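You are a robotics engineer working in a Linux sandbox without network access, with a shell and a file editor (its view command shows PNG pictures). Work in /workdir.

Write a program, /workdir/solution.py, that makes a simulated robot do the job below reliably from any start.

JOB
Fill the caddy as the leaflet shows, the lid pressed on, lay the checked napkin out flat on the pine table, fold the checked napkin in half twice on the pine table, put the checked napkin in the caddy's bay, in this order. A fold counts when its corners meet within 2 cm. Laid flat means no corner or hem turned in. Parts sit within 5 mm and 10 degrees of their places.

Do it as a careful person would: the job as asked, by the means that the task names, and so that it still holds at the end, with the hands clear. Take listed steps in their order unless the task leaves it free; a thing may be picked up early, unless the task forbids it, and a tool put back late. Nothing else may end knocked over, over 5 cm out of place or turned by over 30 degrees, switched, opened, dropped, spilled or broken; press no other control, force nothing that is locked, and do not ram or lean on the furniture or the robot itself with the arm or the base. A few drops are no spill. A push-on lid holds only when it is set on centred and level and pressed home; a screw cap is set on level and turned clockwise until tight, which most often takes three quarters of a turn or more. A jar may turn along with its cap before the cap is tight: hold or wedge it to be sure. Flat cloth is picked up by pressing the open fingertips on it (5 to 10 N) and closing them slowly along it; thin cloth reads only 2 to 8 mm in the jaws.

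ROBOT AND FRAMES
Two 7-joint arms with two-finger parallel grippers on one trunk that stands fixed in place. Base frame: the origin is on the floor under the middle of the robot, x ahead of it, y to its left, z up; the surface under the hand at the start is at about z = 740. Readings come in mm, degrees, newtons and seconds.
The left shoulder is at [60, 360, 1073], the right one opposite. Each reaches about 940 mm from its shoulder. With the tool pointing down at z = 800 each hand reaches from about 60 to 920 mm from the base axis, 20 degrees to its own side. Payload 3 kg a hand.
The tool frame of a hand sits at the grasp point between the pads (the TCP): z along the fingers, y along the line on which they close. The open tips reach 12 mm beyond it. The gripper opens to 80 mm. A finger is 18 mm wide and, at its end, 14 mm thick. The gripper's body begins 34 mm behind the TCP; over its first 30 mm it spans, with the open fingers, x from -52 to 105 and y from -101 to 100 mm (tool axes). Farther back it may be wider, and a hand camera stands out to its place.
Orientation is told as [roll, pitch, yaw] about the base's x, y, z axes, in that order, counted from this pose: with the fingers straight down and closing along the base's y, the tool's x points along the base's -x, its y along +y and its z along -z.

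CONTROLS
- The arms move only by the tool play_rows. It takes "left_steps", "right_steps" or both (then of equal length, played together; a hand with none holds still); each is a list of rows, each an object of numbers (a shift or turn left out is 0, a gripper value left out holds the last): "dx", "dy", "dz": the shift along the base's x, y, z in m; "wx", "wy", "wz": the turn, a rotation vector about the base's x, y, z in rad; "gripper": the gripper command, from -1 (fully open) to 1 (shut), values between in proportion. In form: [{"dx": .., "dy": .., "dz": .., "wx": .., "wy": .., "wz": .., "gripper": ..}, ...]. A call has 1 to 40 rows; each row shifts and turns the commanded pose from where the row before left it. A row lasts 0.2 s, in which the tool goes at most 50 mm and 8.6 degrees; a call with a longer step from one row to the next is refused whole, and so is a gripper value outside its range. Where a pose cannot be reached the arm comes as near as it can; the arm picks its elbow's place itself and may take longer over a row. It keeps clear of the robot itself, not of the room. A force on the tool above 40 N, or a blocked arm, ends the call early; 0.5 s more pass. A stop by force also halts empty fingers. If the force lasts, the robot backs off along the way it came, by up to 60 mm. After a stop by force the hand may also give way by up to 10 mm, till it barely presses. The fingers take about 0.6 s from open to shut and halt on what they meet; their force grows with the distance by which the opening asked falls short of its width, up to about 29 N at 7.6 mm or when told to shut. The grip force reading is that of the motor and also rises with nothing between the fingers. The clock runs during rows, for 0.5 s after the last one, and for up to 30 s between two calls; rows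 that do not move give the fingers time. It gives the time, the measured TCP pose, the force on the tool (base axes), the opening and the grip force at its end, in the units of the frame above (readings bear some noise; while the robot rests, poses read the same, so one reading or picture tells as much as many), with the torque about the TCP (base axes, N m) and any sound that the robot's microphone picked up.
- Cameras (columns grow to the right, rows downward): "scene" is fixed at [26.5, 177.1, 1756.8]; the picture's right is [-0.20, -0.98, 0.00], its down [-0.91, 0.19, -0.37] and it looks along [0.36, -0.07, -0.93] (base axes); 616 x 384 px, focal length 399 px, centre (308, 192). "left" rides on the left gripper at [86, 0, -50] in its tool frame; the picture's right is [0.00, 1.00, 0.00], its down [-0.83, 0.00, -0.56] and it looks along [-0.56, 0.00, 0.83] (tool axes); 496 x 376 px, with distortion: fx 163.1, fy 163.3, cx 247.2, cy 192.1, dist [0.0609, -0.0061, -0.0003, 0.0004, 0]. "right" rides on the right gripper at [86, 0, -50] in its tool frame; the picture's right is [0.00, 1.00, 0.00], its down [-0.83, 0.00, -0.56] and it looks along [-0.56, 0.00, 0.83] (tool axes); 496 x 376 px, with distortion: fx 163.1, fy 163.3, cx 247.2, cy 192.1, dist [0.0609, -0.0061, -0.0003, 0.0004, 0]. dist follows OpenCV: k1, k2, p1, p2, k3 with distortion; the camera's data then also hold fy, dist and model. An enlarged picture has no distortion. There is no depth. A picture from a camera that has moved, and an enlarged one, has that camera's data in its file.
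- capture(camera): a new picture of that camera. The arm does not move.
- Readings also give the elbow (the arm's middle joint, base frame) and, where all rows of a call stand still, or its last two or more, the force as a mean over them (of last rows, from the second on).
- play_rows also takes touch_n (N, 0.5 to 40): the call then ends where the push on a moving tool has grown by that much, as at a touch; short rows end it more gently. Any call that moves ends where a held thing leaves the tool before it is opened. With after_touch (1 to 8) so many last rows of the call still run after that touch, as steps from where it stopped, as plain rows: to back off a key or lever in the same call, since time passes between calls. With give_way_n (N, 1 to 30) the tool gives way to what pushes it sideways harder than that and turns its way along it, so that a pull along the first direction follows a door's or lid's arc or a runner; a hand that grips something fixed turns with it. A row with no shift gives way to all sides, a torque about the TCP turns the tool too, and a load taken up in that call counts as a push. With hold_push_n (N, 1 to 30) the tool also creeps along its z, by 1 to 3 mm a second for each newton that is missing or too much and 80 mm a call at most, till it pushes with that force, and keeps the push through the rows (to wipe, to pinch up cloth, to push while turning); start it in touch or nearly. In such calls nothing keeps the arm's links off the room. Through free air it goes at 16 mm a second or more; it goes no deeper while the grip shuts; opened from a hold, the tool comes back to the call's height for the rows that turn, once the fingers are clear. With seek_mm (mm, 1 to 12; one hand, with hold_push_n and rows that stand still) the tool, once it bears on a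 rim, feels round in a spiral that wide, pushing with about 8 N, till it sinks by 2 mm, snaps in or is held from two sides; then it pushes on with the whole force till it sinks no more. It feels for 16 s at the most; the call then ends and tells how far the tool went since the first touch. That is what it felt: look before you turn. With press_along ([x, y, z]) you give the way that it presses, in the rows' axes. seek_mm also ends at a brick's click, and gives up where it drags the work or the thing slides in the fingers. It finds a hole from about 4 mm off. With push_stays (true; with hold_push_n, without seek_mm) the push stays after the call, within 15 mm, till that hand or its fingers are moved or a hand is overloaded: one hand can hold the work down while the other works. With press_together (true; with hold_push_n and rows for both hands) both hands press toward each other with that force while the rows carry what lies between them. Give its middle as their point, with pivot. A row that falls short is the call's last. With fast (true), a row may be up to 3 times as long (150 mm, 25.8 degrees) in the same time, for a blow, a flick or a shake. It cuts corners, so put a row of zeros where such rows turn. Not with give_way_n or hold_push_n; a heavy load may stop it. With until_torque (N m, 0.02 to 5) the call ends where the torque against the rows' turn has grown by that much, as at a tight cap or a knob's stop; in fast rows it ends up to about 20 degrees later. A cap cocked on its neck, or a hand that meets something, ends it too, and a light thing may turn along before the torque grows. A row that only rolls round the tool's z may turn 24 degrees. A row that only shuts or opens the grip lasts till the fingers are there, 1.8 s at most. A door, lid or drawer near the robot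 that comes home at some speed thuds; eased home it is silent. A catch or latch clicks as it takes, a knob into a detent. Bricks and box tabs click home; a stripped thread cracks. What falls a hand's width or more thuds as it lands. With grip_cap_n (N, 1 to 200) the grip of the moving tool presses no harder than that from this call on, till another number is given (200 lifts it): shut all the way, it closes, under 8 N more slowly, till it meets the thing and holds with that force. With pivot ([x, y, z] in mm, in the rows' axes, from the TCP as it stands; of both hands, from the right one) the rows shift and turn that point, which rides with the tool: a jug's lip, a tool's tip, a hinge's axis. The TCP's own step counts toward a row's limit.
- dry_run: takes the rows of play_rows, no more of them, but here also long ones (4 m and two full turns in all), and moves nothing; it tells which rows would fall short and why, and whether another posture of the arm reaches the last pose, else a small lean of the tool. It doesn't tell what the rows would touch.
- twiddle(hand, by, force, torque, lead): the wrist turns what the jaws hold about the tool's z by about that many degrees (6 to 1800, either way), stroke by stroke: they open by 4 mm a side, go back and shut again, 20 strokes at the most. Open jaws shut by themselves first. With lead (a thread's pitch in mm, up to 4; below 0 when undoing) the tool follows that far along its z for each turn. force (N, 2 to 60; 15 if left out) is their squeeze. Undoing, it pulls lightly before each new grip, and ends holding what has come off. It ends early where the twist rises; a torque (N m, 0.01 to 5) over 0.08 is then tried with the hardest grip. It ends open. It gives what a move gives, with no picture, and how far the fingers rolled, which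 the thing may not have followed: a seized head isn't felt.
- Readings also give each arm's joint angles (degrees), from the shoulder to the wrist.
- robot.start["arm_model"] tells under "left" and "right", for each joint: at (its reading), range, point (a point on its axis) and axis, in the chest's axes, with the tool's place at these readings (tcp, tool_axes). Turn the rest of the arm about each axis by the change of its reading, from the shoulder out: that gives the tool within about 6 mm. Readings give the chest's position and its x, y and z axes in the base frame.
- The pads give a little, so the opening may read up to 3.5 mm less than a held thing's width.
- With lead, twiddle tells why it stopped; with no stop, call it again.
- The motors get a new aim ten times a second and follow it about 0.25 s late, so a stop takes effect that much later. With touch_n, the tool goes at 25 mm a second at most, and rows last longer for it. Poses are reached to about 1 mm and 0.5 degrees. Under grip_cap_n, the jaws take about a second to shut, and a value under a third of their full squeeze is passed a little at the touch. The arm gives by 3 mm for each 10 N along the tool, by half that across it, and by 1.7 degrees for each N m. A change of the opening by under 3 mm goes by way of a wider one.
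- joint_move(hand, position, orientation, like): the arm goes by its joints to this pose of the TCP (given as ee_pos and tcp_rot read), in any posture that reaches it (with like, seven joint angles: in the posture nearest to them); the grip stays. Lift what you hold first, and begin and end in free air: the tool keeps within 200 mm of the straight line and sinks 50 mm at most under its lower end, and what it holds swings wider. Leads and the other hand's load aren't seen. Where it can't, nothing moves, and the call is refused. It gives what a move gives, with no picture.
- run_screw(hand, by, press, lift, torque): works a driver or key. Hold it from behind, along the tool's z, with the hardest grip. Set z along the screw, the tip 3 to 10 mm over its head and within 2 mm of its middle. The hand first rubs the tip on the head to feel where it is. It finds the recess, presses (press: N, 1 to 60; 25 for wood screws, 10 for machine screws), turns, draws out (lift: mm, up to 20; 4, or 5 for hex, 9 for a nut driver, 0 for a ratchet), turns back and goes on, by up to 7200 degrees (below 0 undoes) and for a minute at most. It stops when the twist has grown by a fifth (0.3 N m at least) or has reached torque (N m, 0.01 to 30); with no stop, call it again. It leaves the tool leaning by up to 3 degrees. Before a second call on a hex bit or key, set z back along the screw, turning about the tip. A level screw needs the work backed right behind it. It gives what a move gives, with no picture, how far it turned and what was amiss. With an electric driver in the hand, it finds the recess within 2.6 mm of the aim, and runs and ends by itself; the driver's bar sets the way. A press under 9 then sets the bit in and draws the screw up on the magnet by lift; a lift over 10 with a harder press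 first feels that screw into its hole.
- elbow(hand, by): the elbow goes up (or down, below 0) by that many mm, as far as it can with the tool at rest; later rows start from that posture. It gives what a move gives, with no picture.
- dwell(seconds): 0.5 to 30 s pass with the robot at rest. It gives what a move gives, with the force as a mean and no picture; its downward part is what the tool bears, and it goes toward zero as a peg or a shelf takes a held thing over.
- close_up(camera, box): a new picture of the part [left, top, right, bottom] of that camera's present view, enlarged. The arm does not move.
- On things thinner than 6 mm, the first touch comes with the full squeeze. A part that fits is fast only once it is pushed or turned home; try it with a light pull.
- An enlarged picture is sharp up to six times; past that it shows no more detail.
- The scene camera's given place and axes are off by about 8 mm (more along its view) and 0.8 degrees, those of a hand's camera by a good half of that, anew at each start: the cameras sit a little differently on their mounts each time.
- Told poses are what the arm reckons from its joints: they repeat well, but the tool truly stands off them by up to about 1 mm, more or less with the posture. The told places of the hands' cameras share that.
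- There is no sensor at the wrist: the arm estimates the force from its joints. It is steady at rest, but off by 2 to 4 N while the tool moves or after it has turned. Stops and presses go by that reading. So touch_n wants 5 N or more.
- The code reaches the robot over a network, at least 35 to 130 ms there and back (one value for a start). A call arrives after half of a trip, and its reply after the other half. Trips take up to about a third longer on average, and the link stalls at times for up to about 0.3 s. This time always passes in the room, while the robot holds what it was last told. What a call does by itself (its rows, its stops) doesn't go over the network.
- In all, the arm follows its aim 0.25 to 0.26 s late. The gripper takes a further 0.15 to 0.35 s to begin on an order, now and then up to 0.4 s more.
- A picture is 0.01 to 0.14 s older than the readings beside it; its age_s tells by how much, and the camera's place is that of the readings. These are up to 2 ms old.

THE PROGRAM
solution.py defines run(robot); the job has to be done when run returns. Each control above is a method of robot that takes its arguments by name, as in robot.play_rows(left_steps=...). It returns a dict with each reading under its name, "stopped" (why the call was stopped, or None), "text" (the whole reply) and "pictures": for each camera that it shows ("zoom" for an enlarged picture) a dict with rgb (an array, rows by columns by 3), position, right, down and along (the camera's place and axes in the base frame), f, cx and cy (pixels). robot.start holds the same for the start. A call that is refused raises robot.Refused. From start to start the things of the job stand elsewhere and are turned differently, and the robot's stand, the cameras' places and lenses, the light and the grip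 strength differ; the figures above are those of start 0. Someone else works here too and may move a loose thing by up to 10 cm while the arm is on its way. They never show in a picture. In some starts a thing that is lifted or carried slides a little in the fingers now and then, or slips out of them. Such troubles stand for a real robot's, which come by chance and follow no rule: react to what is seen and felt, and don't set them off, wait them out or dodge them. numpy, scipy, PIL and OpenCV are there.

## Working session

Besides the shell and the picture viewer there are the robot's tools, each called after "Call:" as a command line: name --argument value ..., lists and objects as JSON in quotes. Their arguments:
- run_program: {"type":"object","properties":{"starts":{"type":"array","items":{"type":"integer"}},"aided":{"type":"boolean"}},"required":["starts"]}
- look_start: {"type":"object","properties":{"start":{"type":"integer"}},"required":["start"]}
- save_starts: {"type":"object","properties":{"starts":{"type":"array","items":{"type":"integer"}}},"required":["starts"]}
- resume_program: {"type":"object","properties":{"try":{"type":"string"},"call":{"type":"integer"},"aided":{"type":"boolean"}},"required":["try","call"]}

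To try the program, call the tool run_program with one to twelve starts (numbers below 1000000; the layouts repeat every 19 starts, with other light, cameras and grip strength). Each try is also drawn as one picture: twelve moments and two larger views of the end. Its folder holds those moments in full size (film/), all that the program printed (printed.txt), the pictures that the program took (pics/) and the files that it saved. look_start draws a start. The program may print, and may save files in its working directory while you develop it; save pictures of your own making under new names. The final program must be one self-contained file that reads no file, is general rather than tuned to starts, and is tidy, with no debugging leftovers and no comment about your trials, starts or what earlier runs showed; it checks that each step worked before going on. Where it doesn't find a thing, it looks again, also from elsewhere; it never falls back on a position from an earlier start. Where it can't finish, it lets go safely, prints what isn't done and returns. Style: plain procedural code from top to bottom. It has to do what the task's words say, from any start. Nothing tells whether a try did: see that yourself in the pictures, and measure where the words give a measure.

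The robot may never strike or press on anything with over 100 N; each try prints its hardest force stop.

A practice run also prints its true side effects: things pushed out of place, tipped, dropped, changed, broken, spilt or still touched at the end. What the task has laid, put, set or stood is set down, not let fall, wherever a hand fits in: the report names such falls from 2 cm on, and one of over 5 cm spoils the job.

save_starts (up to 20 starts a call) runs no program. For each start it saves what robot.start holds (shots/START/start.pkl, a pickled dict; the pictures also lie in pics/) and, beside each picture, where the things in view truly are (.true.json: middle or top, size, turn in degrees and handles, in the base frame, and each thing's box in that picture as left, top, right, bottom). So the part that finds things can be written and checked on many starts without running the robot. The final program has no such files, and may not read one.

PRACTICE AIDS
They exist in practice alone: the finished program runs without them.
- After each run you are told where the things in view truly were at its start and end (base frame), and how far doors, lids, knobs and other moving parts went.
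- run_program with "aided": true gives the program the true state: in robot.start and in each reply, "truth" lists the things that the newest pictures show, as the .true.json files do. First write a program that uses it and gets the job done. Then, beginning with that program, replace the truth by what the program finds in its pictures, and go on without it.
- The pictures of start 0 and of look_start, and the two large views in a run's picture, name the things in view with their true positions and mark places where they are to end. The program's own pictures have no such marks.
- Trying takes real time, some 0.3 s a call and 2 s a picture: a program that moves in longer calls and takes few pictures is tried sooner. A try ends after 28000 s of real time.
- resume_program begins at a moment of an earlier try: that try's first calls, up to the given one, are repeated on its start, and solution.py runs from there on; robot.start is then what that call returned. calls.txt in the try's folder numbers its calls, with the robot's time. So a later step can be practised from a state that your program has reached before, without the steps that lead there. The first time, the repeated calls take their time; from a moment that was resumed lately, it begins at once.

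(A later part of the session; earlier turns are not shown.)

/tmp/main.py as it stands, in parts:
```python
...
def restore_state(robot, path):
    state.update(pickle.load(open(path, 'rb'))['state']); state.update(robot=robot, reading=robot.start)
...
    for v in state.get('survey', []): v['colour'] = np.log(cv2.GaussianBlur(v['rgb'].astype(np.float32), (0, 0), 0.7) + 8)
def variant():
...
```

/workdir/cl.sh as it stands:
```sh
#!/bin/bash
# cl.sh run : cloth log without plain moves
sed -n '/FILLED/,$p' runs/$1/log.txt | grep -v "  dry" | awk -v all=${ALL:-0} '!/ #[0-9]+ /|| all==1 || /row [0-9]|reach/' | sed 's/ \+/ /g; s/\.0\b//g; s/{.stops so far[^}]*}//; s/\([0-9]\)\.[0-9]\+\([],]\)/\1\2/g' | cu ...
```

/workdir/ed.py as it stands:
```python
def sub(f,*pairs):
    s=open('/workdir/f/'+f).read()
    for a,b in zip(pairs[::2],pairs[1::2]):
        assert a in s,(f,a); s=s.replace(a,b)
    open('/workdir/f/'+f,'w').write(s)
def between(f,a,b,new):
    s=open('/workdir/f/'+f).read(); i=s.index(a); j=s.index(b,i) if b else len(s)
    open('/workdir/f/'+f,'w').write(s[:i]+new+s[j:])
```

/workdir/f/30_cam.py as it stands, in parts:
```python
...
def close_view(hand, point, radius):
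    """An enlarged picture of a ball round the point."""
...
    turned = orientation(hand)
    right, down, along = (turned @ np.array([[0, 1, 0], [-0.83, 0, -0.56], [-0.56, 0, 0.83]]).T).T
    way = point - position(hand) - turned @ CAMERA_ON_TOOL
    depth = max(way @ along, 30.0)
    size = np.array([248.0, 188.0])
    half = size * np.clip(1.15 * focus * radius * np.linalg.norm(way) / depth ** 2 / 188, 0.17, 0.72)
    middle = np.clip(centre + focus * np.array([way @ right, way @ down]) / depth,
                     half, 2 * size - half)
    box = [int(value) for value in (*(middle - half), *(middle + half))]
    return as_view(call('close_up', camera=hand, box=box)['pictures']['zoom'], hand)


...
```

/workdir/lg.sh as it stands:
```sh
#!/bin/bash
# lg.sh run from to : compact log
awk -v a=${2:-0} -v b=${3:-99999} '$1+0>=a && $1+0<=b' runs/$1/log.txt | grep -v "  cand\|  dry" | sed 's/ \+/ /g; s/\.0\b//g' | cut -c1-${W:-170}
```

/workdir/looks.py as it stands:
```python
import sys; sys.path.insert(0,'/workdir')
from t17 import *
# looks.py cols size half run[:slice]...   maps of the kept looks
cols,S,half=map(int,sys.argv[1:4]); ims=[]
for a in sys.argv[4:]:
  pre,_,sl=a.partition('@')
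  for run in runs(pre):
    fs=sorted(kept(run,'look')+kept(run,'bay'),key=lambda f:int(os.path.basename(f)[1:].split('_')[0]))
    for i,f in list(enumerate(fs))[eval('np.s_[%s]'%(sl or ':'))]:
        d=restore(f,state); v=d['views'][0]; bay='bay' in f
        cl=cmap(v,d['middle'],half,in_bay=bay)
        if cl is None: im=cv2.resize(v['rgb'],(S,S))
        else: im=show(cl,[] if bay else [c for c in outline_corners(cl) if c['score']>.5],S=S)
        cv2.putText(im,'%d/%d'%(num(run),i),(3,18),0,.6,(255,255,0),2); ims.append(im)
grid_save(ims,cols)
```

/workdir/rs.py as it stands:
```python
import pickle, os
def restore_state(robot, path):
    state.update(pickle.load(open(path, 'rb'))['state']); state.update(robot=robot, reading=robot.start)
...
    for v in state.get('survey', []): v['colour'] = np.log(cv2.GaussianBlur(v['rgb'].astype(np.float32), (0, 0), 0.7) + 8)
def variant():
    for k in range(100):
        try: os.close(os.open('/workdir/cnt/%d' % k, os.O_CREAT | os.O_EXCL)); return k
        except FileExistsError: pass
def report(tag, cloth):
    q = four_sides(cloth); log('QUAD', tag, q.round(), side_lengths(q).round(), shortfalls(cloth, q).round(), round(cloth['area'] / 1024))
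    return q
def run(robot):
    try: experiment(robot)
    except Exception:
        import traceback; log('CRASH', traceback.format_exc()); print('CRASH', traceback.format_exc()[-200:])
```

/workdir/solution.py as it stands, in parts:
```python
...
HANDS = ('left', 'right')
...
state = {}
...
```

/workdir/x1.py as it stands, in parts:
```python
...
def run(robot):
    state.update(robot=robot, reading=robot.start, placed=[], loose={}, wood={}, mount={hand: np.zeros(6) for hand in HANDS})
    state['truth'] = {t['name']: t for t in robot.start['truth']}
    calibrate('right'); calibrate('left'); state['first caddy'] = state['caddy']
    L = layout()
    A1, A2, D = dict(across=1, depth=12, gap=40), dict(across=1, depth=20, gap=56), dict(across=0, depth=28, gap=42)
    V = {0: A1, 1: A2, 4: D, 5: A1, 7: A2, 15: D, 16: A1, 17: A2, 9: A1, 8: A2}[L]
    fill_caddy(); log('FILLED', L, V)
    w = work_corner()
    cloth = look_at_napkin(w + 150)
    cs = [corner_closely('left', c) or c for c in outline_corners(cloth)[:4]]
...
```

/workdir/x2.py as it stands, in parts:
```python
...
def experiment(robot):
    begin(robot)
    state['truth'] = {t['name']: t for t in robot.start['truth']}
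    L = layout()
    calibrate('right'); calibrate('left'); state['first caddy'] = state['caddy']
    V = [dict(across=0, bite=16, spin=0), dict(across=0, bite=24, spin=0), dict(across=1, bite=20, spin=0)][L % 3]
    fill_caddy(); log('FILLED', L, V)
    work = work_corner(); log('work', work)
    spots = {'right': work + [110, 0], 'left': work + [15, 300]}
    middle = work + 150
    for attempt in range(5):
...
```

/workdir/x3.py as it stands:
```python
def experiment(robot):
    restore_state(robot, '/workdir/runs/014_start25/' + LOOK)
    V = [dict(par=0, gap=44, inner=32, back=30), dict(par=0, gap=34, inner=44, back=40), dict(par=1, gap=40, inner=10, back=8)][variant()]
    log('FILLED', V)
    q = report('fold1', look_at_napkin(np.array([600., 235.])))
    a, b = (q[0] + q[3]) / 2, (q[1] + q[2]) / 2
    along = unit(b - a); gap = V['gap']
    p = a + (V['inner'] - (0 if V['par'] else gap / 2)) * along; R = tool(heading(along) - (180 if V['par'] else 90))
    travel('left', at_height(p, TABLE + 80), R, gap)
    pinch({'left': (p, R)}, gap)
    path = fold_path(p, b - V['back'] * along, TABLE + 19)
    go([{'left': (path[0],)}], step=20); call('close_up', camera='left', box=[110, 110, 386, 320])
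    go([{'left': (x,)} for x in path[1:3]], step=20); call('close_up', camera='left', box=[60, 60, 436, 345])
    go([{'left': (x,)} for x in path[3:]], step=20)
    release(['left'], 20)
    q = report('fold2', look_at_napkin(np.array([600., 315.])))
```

Call:
resume_program --try "014_start25" --call 182 --aided true

```text
start 25: the program ran to its end; ended at 294 s after 2 calls; force stops 0; side effects: none; picture: runs/015_start25/film.png
truly, at the start (base frame, mm): supper caddy middle [548.0, -150.0, 755.0], turned -93.0 degrees; chili shaker middle [305.0, 29.0, 772.0], turned -173.0 degrees; salt shaker middle [362.0, -202.0, 784.0], turned -150.0 degrees; pepper shaker middle [432.0, -343.0, 772.0], turned 155.0 degrees; butter pot middle [365.0, -359.0, 761.0], turned -88.0 degrees; butter pot lid middle [345.0, -131.0, 765.0], turned -79.0 degrees; checked napkin middle [552.0, 226.0, 757.0], its own corners [[584.0, 255.0, 741.0], [640.0, 205.0, 759.0], [558.0, 131.0, 741.0], [460.0, 323.0, 744.0]], 32% lying open; pine table top [695.0, 150.0, 740.0], turned 90.0 degrees; caddy's bay top [549.0, -114.0, 746.0], turned 87.0 degrees; shaker board middle [353.0, -150.0, 746.0], turned -92.0 degrees; caddy leaflet middle [899.0, 111.0, 873.0], turned -108.0 degrees
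truly, at the end (base frame, mm): supper caddy middle [548.0, -150.0, 755.0], turned -93.0 degrees; chili shaker middle [519.0, -259.0, 778.0], turned 136.0 degrees; salt shaker middle [620.0, -265.0, 778.0], turned 170.0 degrees; pepper shaker middle [569.0, -262.0, 778.0], turned 164.0 degrees; butter pot middle [467.0, -256.0, 767.0], turned 43.0 degrees; butter pot lid middle [467.0, -256.0, 795.0], turned -108.0 degrees; checked napkin middle [609.0, 238.0, 742.0], its own corners [[666.0, 398.0, 741.0], [668.0, 77.0, 741.0], [699.0, 83.0, 754.0], [692.0, 403.0, 743.0]], 52% lying open; pine table top [695.0, 150.0, 740.0], turned 90.0 degrees; caddy's bay top [549.0, -114.0, 746.0], turned 87.0 degrees; caddy leaflet middle [899.0, 111.0, 873.0], turned -108.0 degrees
CRASH middle'], TABLE), 0.9 * radius + 20)
  File "solution.py", line 291, in close_view
    lens = state['robot'].start['pictures'][hand]
           ~~~~~~~~~~~~~~~~~~~~~~~~~~~~~~~~^^^^^^
KeyError: 'left'
```

```bash
cd /workdir; ls cnt; python3 - <<'E'
from ed import *
sub('30_cam.py',"    lens = state['robot'].start['pictures'][hand]\n","    focus, centre = state['lens'][hand]\n",
"1.15 * lens['f'] * radius","1.15 * focus * radius",
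"np.array([lens['cx'], lens['cy']]) + lens['f'] * np.array","centre + focus * np.array")
E
cat > f/85_begin.py <<'E'
def begin(robot):
    lenses = {hand: robot.start['pictures'][hand] for hand in HANDS}
    state.update(robot=robot, reading=robot.start, placed=[], loose={}, wood={}, mount={hand: np.zeros(6) for hand in HANDS},
                 lens={hand: (lens['f'], np.array([lens['cx'], lens['cy']])) for hand, lens in lenses.items()})


E
python3 - <<'E'
s=open('rs.py').read()
s=s.replace("    for v in state.get('survey'","    state.setdefault('lens', {h: (163.1, np.array([247.2, 192.1])) for h in HANDS})\n    for v in state.get('survey'")
open('rs.py','w').write(s)
s=open('x2.py').read()
s=s.replace("    state.update(robot=robot, reading=robot.start, placed=[], loose={}, wood={}, mount={hand: np.zeros(6) for hand in HANDS})\n","    begin(robot)\n")
open('x2.py','w').write(s)
E
rm -f cnt/*; (echo "LOOK='k34_look.pkl'"; cat rs.py x3.py) > /tmp/main.py; ./mk.sh /tmp/main.py; grep -n "lens" solution.py | cut -c1-120
```

```text
0
1257 solution.py
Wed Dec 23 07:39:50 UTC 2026
291:    focus, centre = state['lens'][hand]
1220:    lenses = {hand: robot.start['pictures'][hand] for hand in HANDS}
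1222:                 lens={hand: (lens['f'], np.array([lens['cx'], lens['cy']])) for hand, lens in lenses.items()})
1229:    state.setdefault('lens', {h: (163.1, np.array([247.2, 192.1])) for h in HANDS})
```

Call:
resume_program --try "014_start25" --call 182 --aided true

```text
start 25: the program ran to its end; ended at 324 s after 18 calls; force stops 0; side effects: none; picture: runs/016_start25/film.png
truly, at the start (base frame, mm): supper caddy middle [548.0, -150.0, 755.0], turned -93.0 degrees; chili shaker middle [305.0, 29.0, 772.0], turned -173.0 degrees; salt shaker middle [362.0, -202.0, 784.0], turned -150.0 degrees; pepper shaker middle [432.0, -343.0, 772.0], turned 155.0 degrees; butter pot middle [365.0, -359.0, 761.0], turned -88.0 degrees; butter pot lid middle [345.0, -131.0, 765.0], turned -79.0 degrees; checked napkin middle [552.0, 226.0, 757.0], its own corners [[584.0, 255.0, 741.0], [640.0, 205.0, 759.0], [558.0, 131.0, 741.0], [460.0, 323.0, 744.0]], 32% lying open; pine table top [695.0, 150.0, 740.0], turned 90.0 degrees; caddy's bay top [549.0, -114.0, 746.0], turned 87.0 degrees; shaker board middle [353.0, -150.0, 746.0], turned -92.0 degrees; caddy leaflet middle [899.0, 111.0, 873.0], turned -108.0 degrees
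truly, at the end (base frame, mm): supper caddy middle [548.0, -150.0, 755.0], turned -93.0 degrees; chili shaker middle [519.0, -259.0, 778.0], turned 136.0 degrees; salt shaker middle [620.0, -265.0, 778.0], turned 170.0 degrees; pepper shaker middle [569.0, -262.0, 778.0], turned 164.0 degrees; butter pot middle [467.0, -256.0, 767.0], turned 43.0 degrees; butter pot lid middle [467.0, -256.0, 795.0], turned -108.0 degrees; checked napkin middle [606.0, 313.0, 744.0], its own corners [[668.0, 384.0, 741.0], [640.0, 382.0, 773.0], [685.0, 401.0, 741.0], [694.0, 388.0, 742.0]], 27% lying open; pine table top [695.0, 150.0, 740.0], turned 90.0 degrees; caddy's bay top [549.0, -114.0, 746.0], turned 87.0 degrees; caddy leaflet middle [899.0, 111.0, 873.0], turned -108.0 degrees
```

Call:
resume_program --try "014_start25" --call 182 --aided true

```text
start 25: the program ran to its end; ended at 314 s after 18 calls; force stops 0; side effects: none; picture: runs/017_start25/film.png
truly, at the start (base frame, mm): supper caddy middle [548.0, -150.0, 755.0], turned -93.0 degrees; chili shaker middle [305.0, 29.0, 772.0], turned -173.0 degrees; salt shaker middle [362.0, -202.0, 784.0], turned -150.0 degrees; pepper shaker middle [432.0, -343.0, 772.0], turned 155.0 degrees; butter pot middle [365.0, -359.0, 761.0], turned -88.0 degrees; butter pot lid middle [345.0, -131.0, 765.0], turned -79.0 degrees; checked napkin middle [552.0, 226.0, 757.0], its own corners [[584.0, 255.0, 741.0], [640.0, 205.0, 759.0], [558.0, 131.0, 741.0], [460.0, 323.0, 744.0]], 32% lying open; pine table top [695.0, 150.0, 740.0], turned 90.0 degrees; caddy's bay top [549.0, -114.0, 746.0], turned 87.0 degrees; shaker board middle [353.0, -150.0, 746.0], turned -92.0 degrees; caddy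 leaflet middle [899.0, 111.0, 873.0], turned -108.0 degrees
truly, at the end (base frame, mm): supper caddy middle [548.0, -150.0, 755.0], turned -93.0 degrees; chili shaker middle [519.0, -259.0, 778.0], turned 136.0 degrees; salt shaker middle [620.0, -265.0, 778.0], turned 170.0 degrees; pepper shaker middle [569.0, -262.0, 778.0], turned 164.0 degrees; butter pot middle [467.0, -256.0, 767.0], turned 43.0 degrees; butter pot lid middle [467.0, -256.0, 795.0], turned -108.0 degrees; checked napkin middle [615.0, 295.0, 746.0], its own corners [[666.0, 393.0, 741.0], [715.0, 217.0, 741.0], [664.0, 372.0, 772.0], [694.0, 394.0, 743.0]], 33% lying open; pine table top [695.0, 150.0, 740.0], turned 90.0 degrees; caddy's bay top [549.0, -114.0, 746.0], turned 87.0 degrees; caddy leaflet middle [899.0, 111.0, 873.0], turned -108.0 degrees
```

Call:
resume_program --try "014_start25" --call 182 --aided true

```text
start 25: the program ran to its end; ended at 318 s after 18 calls; force stops 0; side effects: none; picture: runs/018_start25/film.png
truly, at the start (base frame, mm): supper caddy middle [548.0, -150.0, 755.0], turned -93.0 degrees; chili shaker middle [305.0, 29.0, 772.0], turned -173.0 degrees; salt shaker middle [362.0, -202.0, 784.0], turned -150.0 degrees; pepper shaker middle [432.0, -343.0, 772.0], turned 155.0 degrees; butter pot middle [365.0, -359.0, 761.0], turned -88.0 degrees; butter pot lid middle [345.0, -131.0, 765.0], turned -79.0 degrees; checked napkin middle [552.0, 226.0, 757.0], its own corners [[584.0, 255.0, 741.0], [640.0, 205.0, 759.0], [558.0, 131.0, 741.0], [460.0, 323.0, 744.0]], 32% lying open; pine table top [695.0, 150.0, 740.0], turned 90.0 degrees; caddy's bay top [549.0, -114.0, 746.0], turned 87.0 degrees; shaker board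 middle [353.0, -150.0, 746.0], turned -92.0 degrees; caddy leaflet middle [899.0, 111.0, 873.0], turned -108.0 degrees
truly, at the end (base frame, mm): supper caddy middle [548.0, -150.0, 755.0], turned -93.0 degrees; chili shaker middle [519.0, -259.0, 778.0], turned 136.0 degrees; salt shaker middle [620.0, -265.0, 778.0], turned 170.0 degrees; pepper shaker middle [569.0, -262.0, 778.0], turned 164.0 degrees; butter pot middle [467.0, -256.0, 767.0], turned 43.0 degrees; butter pot lid middle [467.0, -256.0, 795.0], turned -108.0 degrees; checked napkin middle [611.0, 324.0, 746.0], its own corners [[667.0, 401.0, 741.0], [715.0, 246.0, 741.0], [638.0, 361.0, 755.0], [694.0, 405.0, 742.0]], 30% lying open; pine table top [695.0, 150.0, 740.0], turned 90.0 degrees; caddy's bay top [549.0, -114.0, 746.0], turned 87.0 degrees; caddy leaflet middle [899.0, 111.0, 873.0], turned -108.0 degrees
```

```bash
cd /workdir; ls cnt; ls runs | tail -4; for r in $(ls runs | tail -3); do ALL=1 ./cl.sh $r | cut -c1-150; done; python3 - <<'E'
import glob,cv2,numpy as np
ims=[]
for r in sorted(glob.glob('runs/01[6-9]*'))[-3:]:
    z=sorted(glob.glob(r+'/pics/*zoom.png')); ims.append(np.hstack([cv2.resize(cv2.imread(f),(400,303)) for f in (z[2],z[3],z[-1])]))
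cv2.imwrite('v/a.png',np.vstack(ims))
E
```

```text
0
1
2
015_start25
016_start25
017_start25
018_start25
 293.7 FILLED {'par': 0, 'gap': 44, 'inner': 32, 'back': 30}
 294.4 #172 L[636,234,1038][-0,15,0] F[1,-0,-0] g79.8 
 294.4 TRUE look [[666,398,741],[668,77,741],[699,83,754],[692,403,743]] 0.52 757
 294.4 QUAD fold1 [[533,71],[514,396],[686,404],[700,83]] [325,173,322,167] [4,1,1,1] 54
 296.9 #175 L[615,87,820][0,0,2] F[2,1,-2] g44.1 
 298.3 #176 L[616,88,759][0,0,2] F[2,1,-0] g44.1 
 299.4 #177 L[615,86,752][0,-0,2] F[2,0,4] g44.1 
 307.5 #178 L[616,86,752][-0,0,3] F[1,1,3] g6.8 
 308.5 #179 L[616,86,765][-0,0,3] F[2,-0,-1] g4.9 
 308.5 pinch [4]
 309.6 #180 L[613,121,799][-0,0,2] F[1,0,-1] g4.9 
 312 #182 L[607,263,844][-0,0,2] F[3,0,0] g4.9 
 314.3 #184 L[602,369,759][-0,0,3] F[2,1,0] g5.3 
 320.1 #185 L[601,370,758][-0,0,3] F[1,-0,1] g20.1 
 321.8 #186 L[600,370,850][-0,0,3] F[0,-0,-1] g20.1 
 323.4 #187 L[636,314,1038][0,14,0] F[2,0,-0] g80.2 
 323.4 TRUE look [[668,384,741],[640,382,773],[685,401,741],[694,388,742]] 0.27 774
 323.4 QUAD fold2 [[519,231],[517,378],[684,406],[699,236]] [147,170,171,180] [3,1,4,4] 27
 293.7 FILLED {'par': 0, 'gap': 34, 'inner': 44, 'back': 40}
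 294.4 #172 L[636,234,1038][-0,15,0] F[1,-0,-0] g79.8 
 294.4 TRUE look [[666,398,741],[668,77,741],[699,83,754],[692,403,743]] 0.52 757
 294.4 QUAD fold1 [[533,72],[514,396],[686,404],[700,83]] [325,173,322,167] [3,1,1,1] 54
 296.9 #175 L[614,104,819][-0,-0,2] F[2,1,-1] g33.4 
 298.3 #176 L[615,104,759][0,-0,3] F[2,0,-0] g33.4 
 299.4 #177 L[616,103,753][0,-0,3] F[2,0,4] g33.4 
 302.7 #178 L[616,103,753][0,-0,3] F[2,1,3] g1.9 
 303.6 #179 L[616,104,766][0,0,3] F[2,1,-0] g1.9 
 303.6 pinch [1]
 304.8 #180 L[612,134,795][0,0,3] F[0,0,-0] g1.9 
 307 #182 L[607,263,835][-0,-0,3] F[1,-0,-1] g1.9 
 309.2 #184 L[602,359,759][0,-0,2] F[0,0,0] g1.9 
 310.6 #185 L[602,360,759][0,-0,2] F[0,0,-0] g20.1 
 312.1 #186 L[601,360,849][0,-0,2] F[3,0,-1] g20.1 
 313.7 #187 L[635,315,1039][0,15,0] F[1,0,-1] g79.8 
 313.7 TRUE look [[666,393,741],[715,217,741],[664,372,772],[694,394,743]] 0.33 775
 313.7 QUAD fold2 [[521,241],[514,390],[685,394],[704,137]] [148,170,258,211] [1,2,1,49] 33
 293.7 FILLED {'par': 1, 'gap': 40, 'inner': 10, 'back': 8}
 294.4 #172 L[636,234,1038][-0,15,0] F[1,-0,-0] g79.8 
 294.4 TRUE look [[666,398,741],[668,77,741],[699,83,754],[692,403,743]] 0.52 757
 294.4 QUAD fold1 [[533,71],[514,396],[686,404],[700,83]] [325,173,322,167] [4,1,1,1] 54
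 297.9 #175 L[616,88,820][-0,-0,-87] F[0,-1,1] g39.9 
 299.3 #176 L[615,87,759][-0,-0,-87] F[1,-1,2] g39.9 
 300.4 #177 L[616,87,753][-0,-0,-87] F[-1,-0,5] g39.9 
 304.5 #178 L[616,87,753][0,-0,-86] F[1,-0,4] g2.3 
 305.5 #179 L[615,87,766][0,-0,-86] F[0,-1,0] g1.9 
 305.5 pinch [1]
 306.7 #180 L[613,123,802][0,-0,-86] F[-0,-1,-0] g1.9 
 309.5 #182 L[606,276,851][0,-0,-86] F[-1,-0,-0] g1.9 
 311.7 #184 L[600,391,758][0,-0,-86] F[0,-1,0] g2.3 
 313 #185 L[600,391,758][-0,-0,-86] F[0,-1,0] g20.1 
 314.6 #186 L[600,392,850][0,-0,-87] F[-0,-2,-0] g20.1 
 317.4 #187 L[635,315,1038][0,15,0] F[2,0,-2] g79.8 
 317.4 TRUE look [[667,401,741],[715,246,741],[638,361,755],[694,405,742]] 0.3 782
 317.4 QUAD fold2 [[520,277],[514,400],[683,417],[703,169]] [124,170,249,212] [2,2,13,58] 31
```

View /workdir/v/a.png

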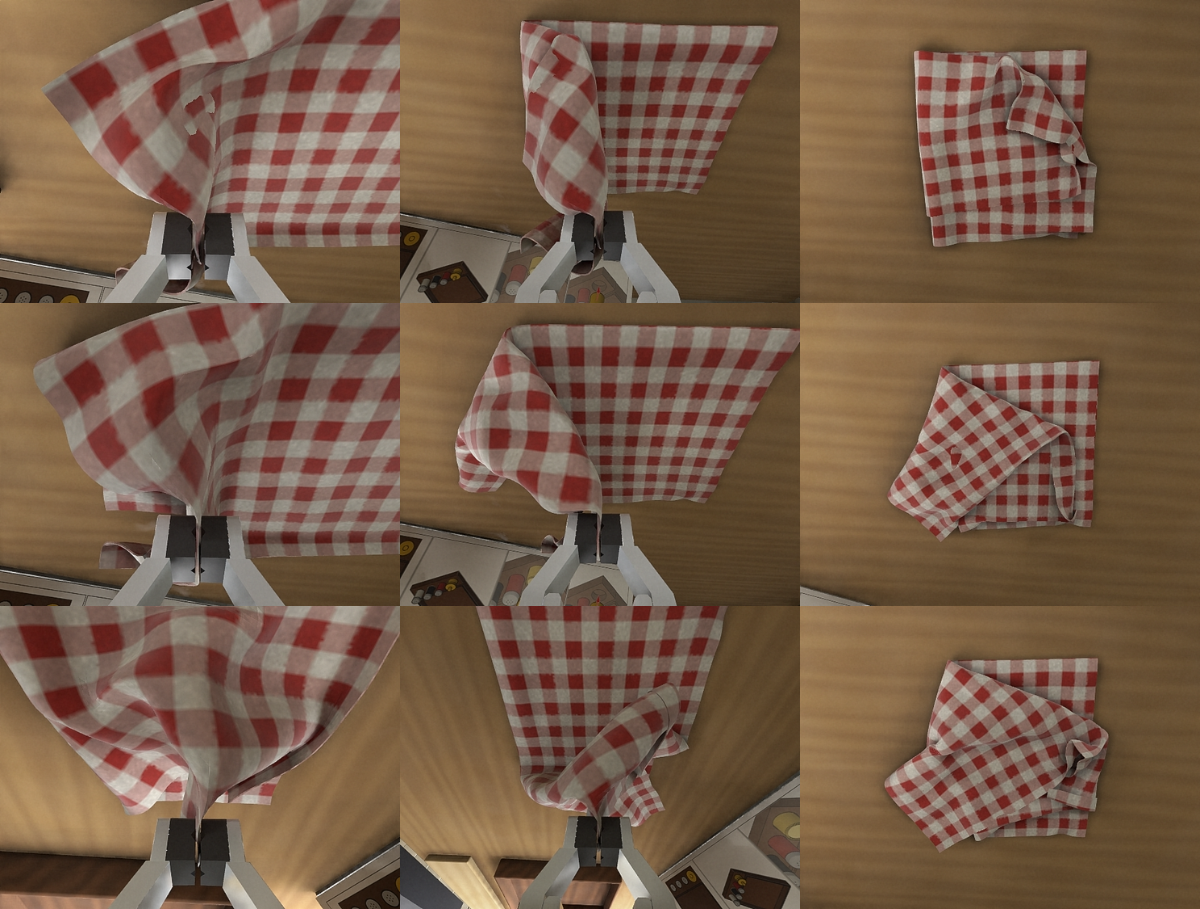

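```bash
cd /workdir
./lg.sh 014_start29 20 110 | cut -c1-150 | head -48; echo; grep -v "#\|cand\|dry" runs/014_start20/log.txt | awk '$1>130 && $1<330' | sed 's/ \+/ /g' | cut -c1-90 | head -50
```

```text
 23.9 #11 L[560.6,-229.1,1003.1][-0.3,-6.9,-99.1] F[0.7,-0.4,1.2] g79.9 
 25.8 #13 L[525.9,-286.1,908.1][0.2,-10.1,-48.7] F[-0.1,0,0.3] g79.9 
 27.7 #15 L[476.4,-312.1,934.7][-0.2,-15.3,1] F[-2.5,0.4,0.2] g79.9 
 27.7 calibrated left [543.97,-199.38,91.94] 0.98 [-0.96,0.77,-0.91,-0.13,-0.07,0.04]
 33.8 #17 L[400.5,539.4,1050.4][0.4,0.2,9.8] F[-0.1,-0.7,-1.2] g79.9 
 36 #18 R[454.7,-390.7,1009.5][0,15.3,0] F[0.3,-1.8,-0.1] g79.9 
 37.9 #21 R[454.1,-198.9,1009.7][-0.2,14.8,-0.1] F[0.9,-1.5,-0.3] g79.9 
 39.7 #24 R[453.6,-9.2,1008.7][-0.2,14.8,-0.1] F[0.1,-2,0.3] g79.9 
 39.7 survey lid [342,-205.49,752.04] [0,0,1]
 39.7 survey pot [370.92,-397.08,741.46] [0,0,1]
 39.7 survey chili [423.65,24.49,739.44] [0,0,1]
 39.7 survey salt [367.12,56.09,756.13] [0.04,-1,0.03]
 39.7 survey pepper [312.43,-308.73,738.98] [0,0,1]
 53.2 #27 R[399.3,21.7,914.5][0.3,-7.8,6.8] F[-1.6,-0.4,0.1] g79.9 
 56 #29 R[422,-0.5,914.7][-0.3,-7.9,86.7] F[-0.5,-3.2,0.9] g79.9 
 56 inspect chili [423.26,23.93,740.32] [0,0,1] 0.69
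 56 is chili [0.29,0.3,0.7]
 56 hold right 0.34 [0,0,-1]
 59.3 #32 R[423.5,24.3,837.9][0.1,0.1,49.8] F[-2.2,-2.5,1] g79.9 
 59.3 still 0.62
 59.3 final chili [423.23,23.84,740.04] [0,0,1] 0.66
 61.4 #34 R[423.3,23.9,818][0.1,0.1,49.9] F[-0.3,-2.9,0.2] g54.1 
 63.3 #35 R[422.6,23.6,789.9][0,-0.2,50.2] F[-0.7,0.6,-1.1] g54.1 
 65.7 #36 R[423,24.3,790.1][0,-0.2,50.2] F[-0.3,1,0.2] g31.4 
 65.7 hold right 0.32 [0,0,-1]
 67.4 #38 R[422.8,24,882.1][0,-0.3,50.1] F[-0.1,2.1,-0.4] g0 
 68.2 #39 row 1 (right hand): the held thing left the tool {'stopped in row 1 (right hand)': 'the held thing left the tool; the commanded pose is now 
 69.9 #40 R[343.4,19.7,899.7][-0.1,-8.2,11.2] F[-0.1,0.9,-0.8] g79.9 
 72.6 #42 R[368.5,-1.2,900.4][0.2,-7.7,91.5] F[-2,0.5,-1] g79.9 
 72.6 inspect salt [366.51,55.51,757.08] [0.03,-1,-0.02] 0.77
 72.6 is salt [0.8,0.34,0.34]
 72.6 hold right 44.33 [0.05,0.2,-0.98]
 75.5 #45 R[364.9,-4.6,806.5][-3.1,-11.5,92.2] F[0.9,0.8,-1.4] g79.9 
 75.5 still 0.9
 75.5 final salt [366.47,55.5,757.09] [0.04,-1,-0.02] 0.81
 77.6 #47 R[367.4,-1.3,787.4][-3.4,-10.9,92.8] F[-0.6,0.2,-0.3] g53.8 
 79.4 #48 R[368,5.1,759.6][-3,-11.4,92.3] F[0.6,2.2,-0.1] g53.8 
 81.3 #49 R[368,4.9,759.5][-3,-11.5,92.3] F[0.2,2.9,0.3] g31.4 
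 81.3 hold right 45.87 [0,0.98,-0.18]
 84.6 #51 R[367.8,5.5,909.9][-3,-11.5,92.3] F[0.2,2.3,-0.2] g0 row 8 (right hand): the held thing left the tool {'heard': 'thud', 'stopped in row 8 (r
 87.2 #52 R[506.6,-263.1,1014.4][0.1,3.1,11.9] F[2.3,3.4,-0.1] g0 
 87.2 confirm [1.02,-0.84,-0.09] 0.98
 89 #54 R[686.5,-390.6,1022.9][0,5,0.3] F[1.6,3.6,1.6] g79.9 
 90.8 #57 R[686.4,-200.6,1022][-0.3,4.9,-0.4] F[1.6,2.7,-0.1] g79.9 
 92.6 #60 R[686.4,-9.7,1023.5][0.1,4.9,0.4] F[1.4,2.7,-0.5] g79.9 
 94.8 #63 R[455,-10.4,1009.4][0.3,14.7,-0.2] F[0.9,3.8,-0.6] g79.9 
 96.8 #66 R[455.2,-200.2,1008.7][0,15.5,0.4] F[-0.1,4.6,-1.7] g79.9 
 98.6 #69 R[455.6,-390.4,1009.9][0.1,14.9,0.1] F[2.6,4,0] g79.9 

 131.1 confirm [1.63,0.33,-0.03] 0.58
 131.1 grip salt 0.68 0.7 [0.43,-0.14,-1.74] [0.02,0.0,0.0]
 135.3 lowered salt [0.04,0.22,0.22]
 138.8 is salt [0.85,0.38,0.38]
 144.4 inspect pepper [314.52,-111.73,739.88] [0.0,0.0,1.0] 0.88
 144.4 is pepper [0.38,0.89,0.38]
 144.4 hold right 0.43 [0.0,0.0,-1.0]
 148.0 still 0.89
 148.0 final pepper [314.64,-111.87,740.11] [0.0,0.0,1.0] 0.88
 153.3 hold right 0.18 [-0.0,-0.0,-1.0]
 164.3 survey chili [321.62,57.47,740.61] [0.0,0.0,1.0]
 164.3 survey pot [317.0,-281.99,748.43] [-0.17,-0.26,0.95]
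 164.3 survey lid [402.85,-338.69,741.14] [0.0,0.0,1.0]
 164.3 survey pepper [364.91,-162.57,773.18] [0.99,-0.06,-0.14]
 178.6 inspect pepper [439.06,-153.09,751.83] [-0.94,-0.2,0.28] 0.49
 178.6 is pepper [0.28,0.54,0.24]
 178.6 hold right 1.64 [0.01,-0.13,-0.99]
 183.0 still 0.39
 183.0 final pepper [439.26,-151.89,751.25] [-0.93,-0.23,0.3] 0.47
 188.1 hold right 42.58 [-0.0,-0.96,-0.28]
 197.2 lowered pepper [-0.54,-0.47,0.37]
 206.8 inspect pepper [543.98,-73.47,745.5] [0.0,0.0,1.0] 0.79
 206.8 is pepper [0.34,0.81,0.34]
 206.8 hold right 0.06 [0.0,0.0,-1.0]
 210.2 still 0.82
 210.2 final pepper [543.96,-73.47,746.06] [0.0,0.0,1.0] 0.79
 215.6 hold right 0.18 [0.0,0.0,-1.0]
 219.1 confirm [0.0,0.62,-0.02] 0.81
 219.1 grip pepper 0.61 0.67 [-0.5,-0.33,-1.98] [0.04,0.0,0.0]
 223.6 lowered pepper [0.42,-0.04,-0.05]
 227.2 is pepper [0.34,0.76,0.34]
 233.2 inspect chili [321.89,57.53,740.23] [0.0,0.0,1.0] 0.92
 233.2 is chili [0.34,0.34,0.93]
 233.2 hold right 0.21 [0.0,0.0,-1.0]
 236.5 still 0.92
 236.5 final chili [321.9,57.62,740.3] [0.0,0.0,1.0] 0.92
 241.7 hold right 0.32 [0.0,0.0,-1.0]
 246.6 confirm [0.04,-0.13,0.12] 0.89
 246.6 grip chili 0.8 0.83 [-1.14,-0.41,-1.36] [0.04,0.0,0.0]
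 251.1 lowered chili [0.32,-0.32,0.4]
 254.6 is chili [0.32,0.32,0.83]
 264.5 inspect pot [315.68,-282.55,746.32] [-0.18,-0.29,0.94] 0.93
 264.5 is pot [0.93]
 264.5 hold left 26.43 [0.01,0.32,-0.95]
 269.5 still 0.89
 269.5 final pot [315.78,-282.03,746.59] [-0.18,-0.3,0.94] 0.9
 275.4 hold left 44.15 [0.12,0.14,-0.98]
 281.1 confirm [-0.71,-1.42,-1.06] 0.66
 281.1 grip pot 0.84 0.87 [-2.55,0.18,0.46] [0.05,0.0,0.01]
 285.6 lowered pot [0.5,0.11,0.83]
```

```bash
cd /workdir; ls; wc -l f/*; cat f/10_base.py f/20_motion.py
```

```text
b.sh
cl.sh
cnt
dev.py
ed.py
f
ids.py
kin.py
lg.sh
looks.py
m.py
mk.sh
mm.py
pics
rs.py
runs
sheet.py
shots
solution.py
src
start0
t1.py
t10.py
t11.py
t12.py
t13.py
t14.py
t15.py
t16.py
t17.py
t18.py
t19.py
t2.py
t3.py
t4.py
t5.py
t6.py
t7.py
t8.py
t9.py
util.py
v
x1.py
x2.py
x3.py
   20 f/05_debug.py
   49 f/10_base.py
  131 f/20_motion.py
  115 f/30_cam.py
   97 f/40_caddy_vis.py
  169 f/50_parts_vis.py
  374 f/60_fill.py
  122 f/70_cloth_vis.py
  141 f/80_napkin.py
    6 f/85_begin.py
   10 f/90_main.py
 1234 total
"""Fill the supper caddy, then spread the checked napkin, fold it twice and lay it in the caddy's bay."""
import cv2
import numpy as np
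from scipy.optimize import least_squares
from scipy.spatial.transform import Rotation

# Lengths are in mm and angles in degrees, in the base frame.
TABLE = 740.0
UP = np.array([0.0, 0.0, 1.0])
FINGERS_DOWN = np.diag([-1.0, 1.0, -1.0])
CAMERA_ON_TOOL = np.array([86.0, 0.0, -50.0])
SHOULDER = {'left': np.array([60.0, 360.0]), 'right': np.array([60.0, -360.0])}
HANDS = ('left', 'right')

# What the program has learnt so far: the last reading, the cameras' mounts, the caddy's place and so on.
state = {}


# ---------------------------------------------------------------- geometry

def unit(v):
    return np.asarray(v, float) / np.linalg.norm(v)


def heading(v):
    return float(np.degrees(np.arctan2(v[1], v[0])))


def toward(angle):
    return np.array([np.cos(np.radians(angle)), np.sin(np.radians(angle))])


def wrap(angle, period=360.0):
    return (angle + period / 2) % period - period / 2


def at_height(points, z):
    points = np.asarray(points, float)[..., :2]
    return np.concatenate([points, np.broadcast_to(z, points.shape[:-1])[..., None]], -1)


def turn(axis, angle):
    return Rotation.from_rotvec(unit(axis) * np.radians(angle)).as_matrix()


def tool(yaw=0.0, pitch=0.0, roll=0.0):
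    return Rotation.from_euler('xyz', [roll, pitch, yaw], degrees=True).as_matrix() @ FINGERS_DOWN


# ---------------------------------------------------------------- moving

class GiveUp(Exception):
    """A step of the job cannot be finished."""


def call(control, **arguments):
    reply = getattr(state['robot'], control)(**arguments)
    if 'left_ee_pos' in reply:
        state['reading'] = reply
    note(control, reply)  #D
    return reply


def position(hand):
    return np.array(state['reading'][hand + '_ee_pos'], float)


def orientation(hand):
    return tool(*state['reading'][hand + '_tcp_rot'][::-1])


def opening(hand):
    return state['reading'][hand + '_finger_gap']


def bearing(hand, point):
    """The direction from the hand's shoulder to a point: the yaw at which its wrist is at ease there."""
    return heading(np.asarray(point)[:2] - SHOULDER[hand])


def row(shift=(0, 0, 0), spin=(0, 0, 0), gap=None):
    values = dict(zip(('dx', 'dy', 'dz', 'wx', 'wy', 'wz'), map(float, [*np.divide(shift, 1000), *spin])))
    return values if gap is None else dict(values, gripper=float(np.clip(1 - gap / 40, -1, 1)))


def rows_through(legs, step, spin):
    """Rows for each hand. A leg maps hands to (place, orientation, gap); what is left out or None stays."""
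    hands = sorted({hand for leg in legs for hand in leg})
    poses = {hand: (position(hand), orientation(hand)) for hand in hands}
    rows = {hand: [] for hand in hands}
    for leg in legs:
        changes = {}
        for hand in hands:
            place, turned, gap = (*leg.get(hand, ()), None, None, None)[:3]
            place = poses[hand][0] if place is None else np.asarray(place, float)
            turned = poses[hand][1] if turned is None else turned
            changes[hand] = (place - poses[hand][0], Rotation.from_matrix(turned @ poses[hand][1].T).as_rotvec(), gap)
            poses[hand] = (place, turned)
        count = max(max(np.linalg.norm(shift) / step, np.degrees(np.linalg.norm(twist)) / spin)
                    for shift, twist, _ in changes.values())
        count = max(1, int(np.ceil(count)))
        for hand, (shift, twist, gap) in changes.items():
            rows[hand] += [row(shift / count, twist / count, gap)] * count
    return rows, poses


def go(legs, step=45.0, spin=8.4, **options):
    """Move through the legs; tells whether the hands arrived."""
    rows, poses = rows_through(legs, step, spin)
    for first in range(0, max(map(len, rows.values())), 40):
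        if call('play_rows', **{hand + '_steps': rows[hand][first:first + 40] for hand in rows}, **options)['stopped']:
            return False
    return all(np.linalg.norm(position(hand) - place) < 8 and np.trace(turned @ orientation(hand).T) > 2.99
               for hand, (place, turned) in poses.items())


def move(hand, place=None, turned=None, gap=None, **options):
    return go([{hand: (place, turned, gap)}], **options)


def in_reach(legs):
    """Whether a dry run gets through these legs."""
    rows, _ = rows_through(legs, 400.0, 60.0)
    try:
        reply = call('dry_run', **{hand + '_steps': steps for hand, steps in rows.items()})
    except state['robot'].Refused:
        return False
    return not any('fall short' in key for key in reply)


def reach_strain(hand, place, turned):
    """How far the wrist would be from where the arm holds it with ease; 0 well within reach."""
    wrist = place - 210 * turned[:, 2]
    stretch = np.linalg.norm(wrist - at_height(SHOULDER[hand], 1073.0))
    roll = wrap(heading(turned[:, 1]) - 90 - bearing(hand, wrist) - 45)
    other = np.linalg.norm(wrist[:2] - SHOULDER[hand] * [1, -1])
    return max(0, 330 - stretch, stretch - 770, 250 - other) + 3 * max(0, abs(roll) - 135)


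def way_to(hand, place, turned, gap=None, clear=TABLE + 110):
    """Legs to a pose: up to a clear height, across with the wrist turning the way that it can, and down."""
    here, now = position(hand), orientation(hand)
    legs = [{hand: (at_height(here, clear),)}] if here[2] < clear - 5 else []
    start, end = at_height(here, max(here[2], clear)), at_height(place, max(place[2], clear))
    rolls = [wrap(heading(axes[:, 1]) - 90 - bearing(hand, point) - 45) + bearing(hand, point) + 45
             for point, axes in ((here, now), (place, turned))]
    if abs(rolls[1] - rolls[0]) > 120:
        legs.append({hand: ((start + end) / 2, tool(np.mean(rolls)))})
    legs.append({hand: (end, turned, gap)})
    return legs + ([{hand: (place,)}] if end[2] > place[2] else [])


def set_gap(hands, gap):
    call('play_rows', **{hand + '_steps': [row(gap=gap), row()] for hand in hands})


def travel(hand, place, turned, gap=None, clear=TABLE + 110):
    """Bring the hand to a pose in free air, by its joints where the straight way fails; tells whether it is there."""
    if go(way_to(hand, place, turned, gap, clear)):
        return True
    move(hand, at_height(position(hand), max(position(hand)[2], clear + 100)))
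    try:
        call('joint_move', hand=hand, position=list(at_height(place, max(place[2], clear + 100))),
             orientation=list(Rotation.from_matrix(turned @ FINGERS_DOWN).as_euler('xyz', degrees=True)))
    except state['robot'].Refused:
        return False
    return move(hand, place, turned, gap)


def park(hand):
    side = 1 if hand == 'left' else -1
    place = np.array([400.0, 540.0 * side, 1050.0])
    if np.linalg.norm(position(hand) - place) > 20:
        travel(hand, place, tool(10 * side), 80, clear=TABLE + 160)


def make_room_for(hand):
    park('left' if hand == 'right' else 'right')
```

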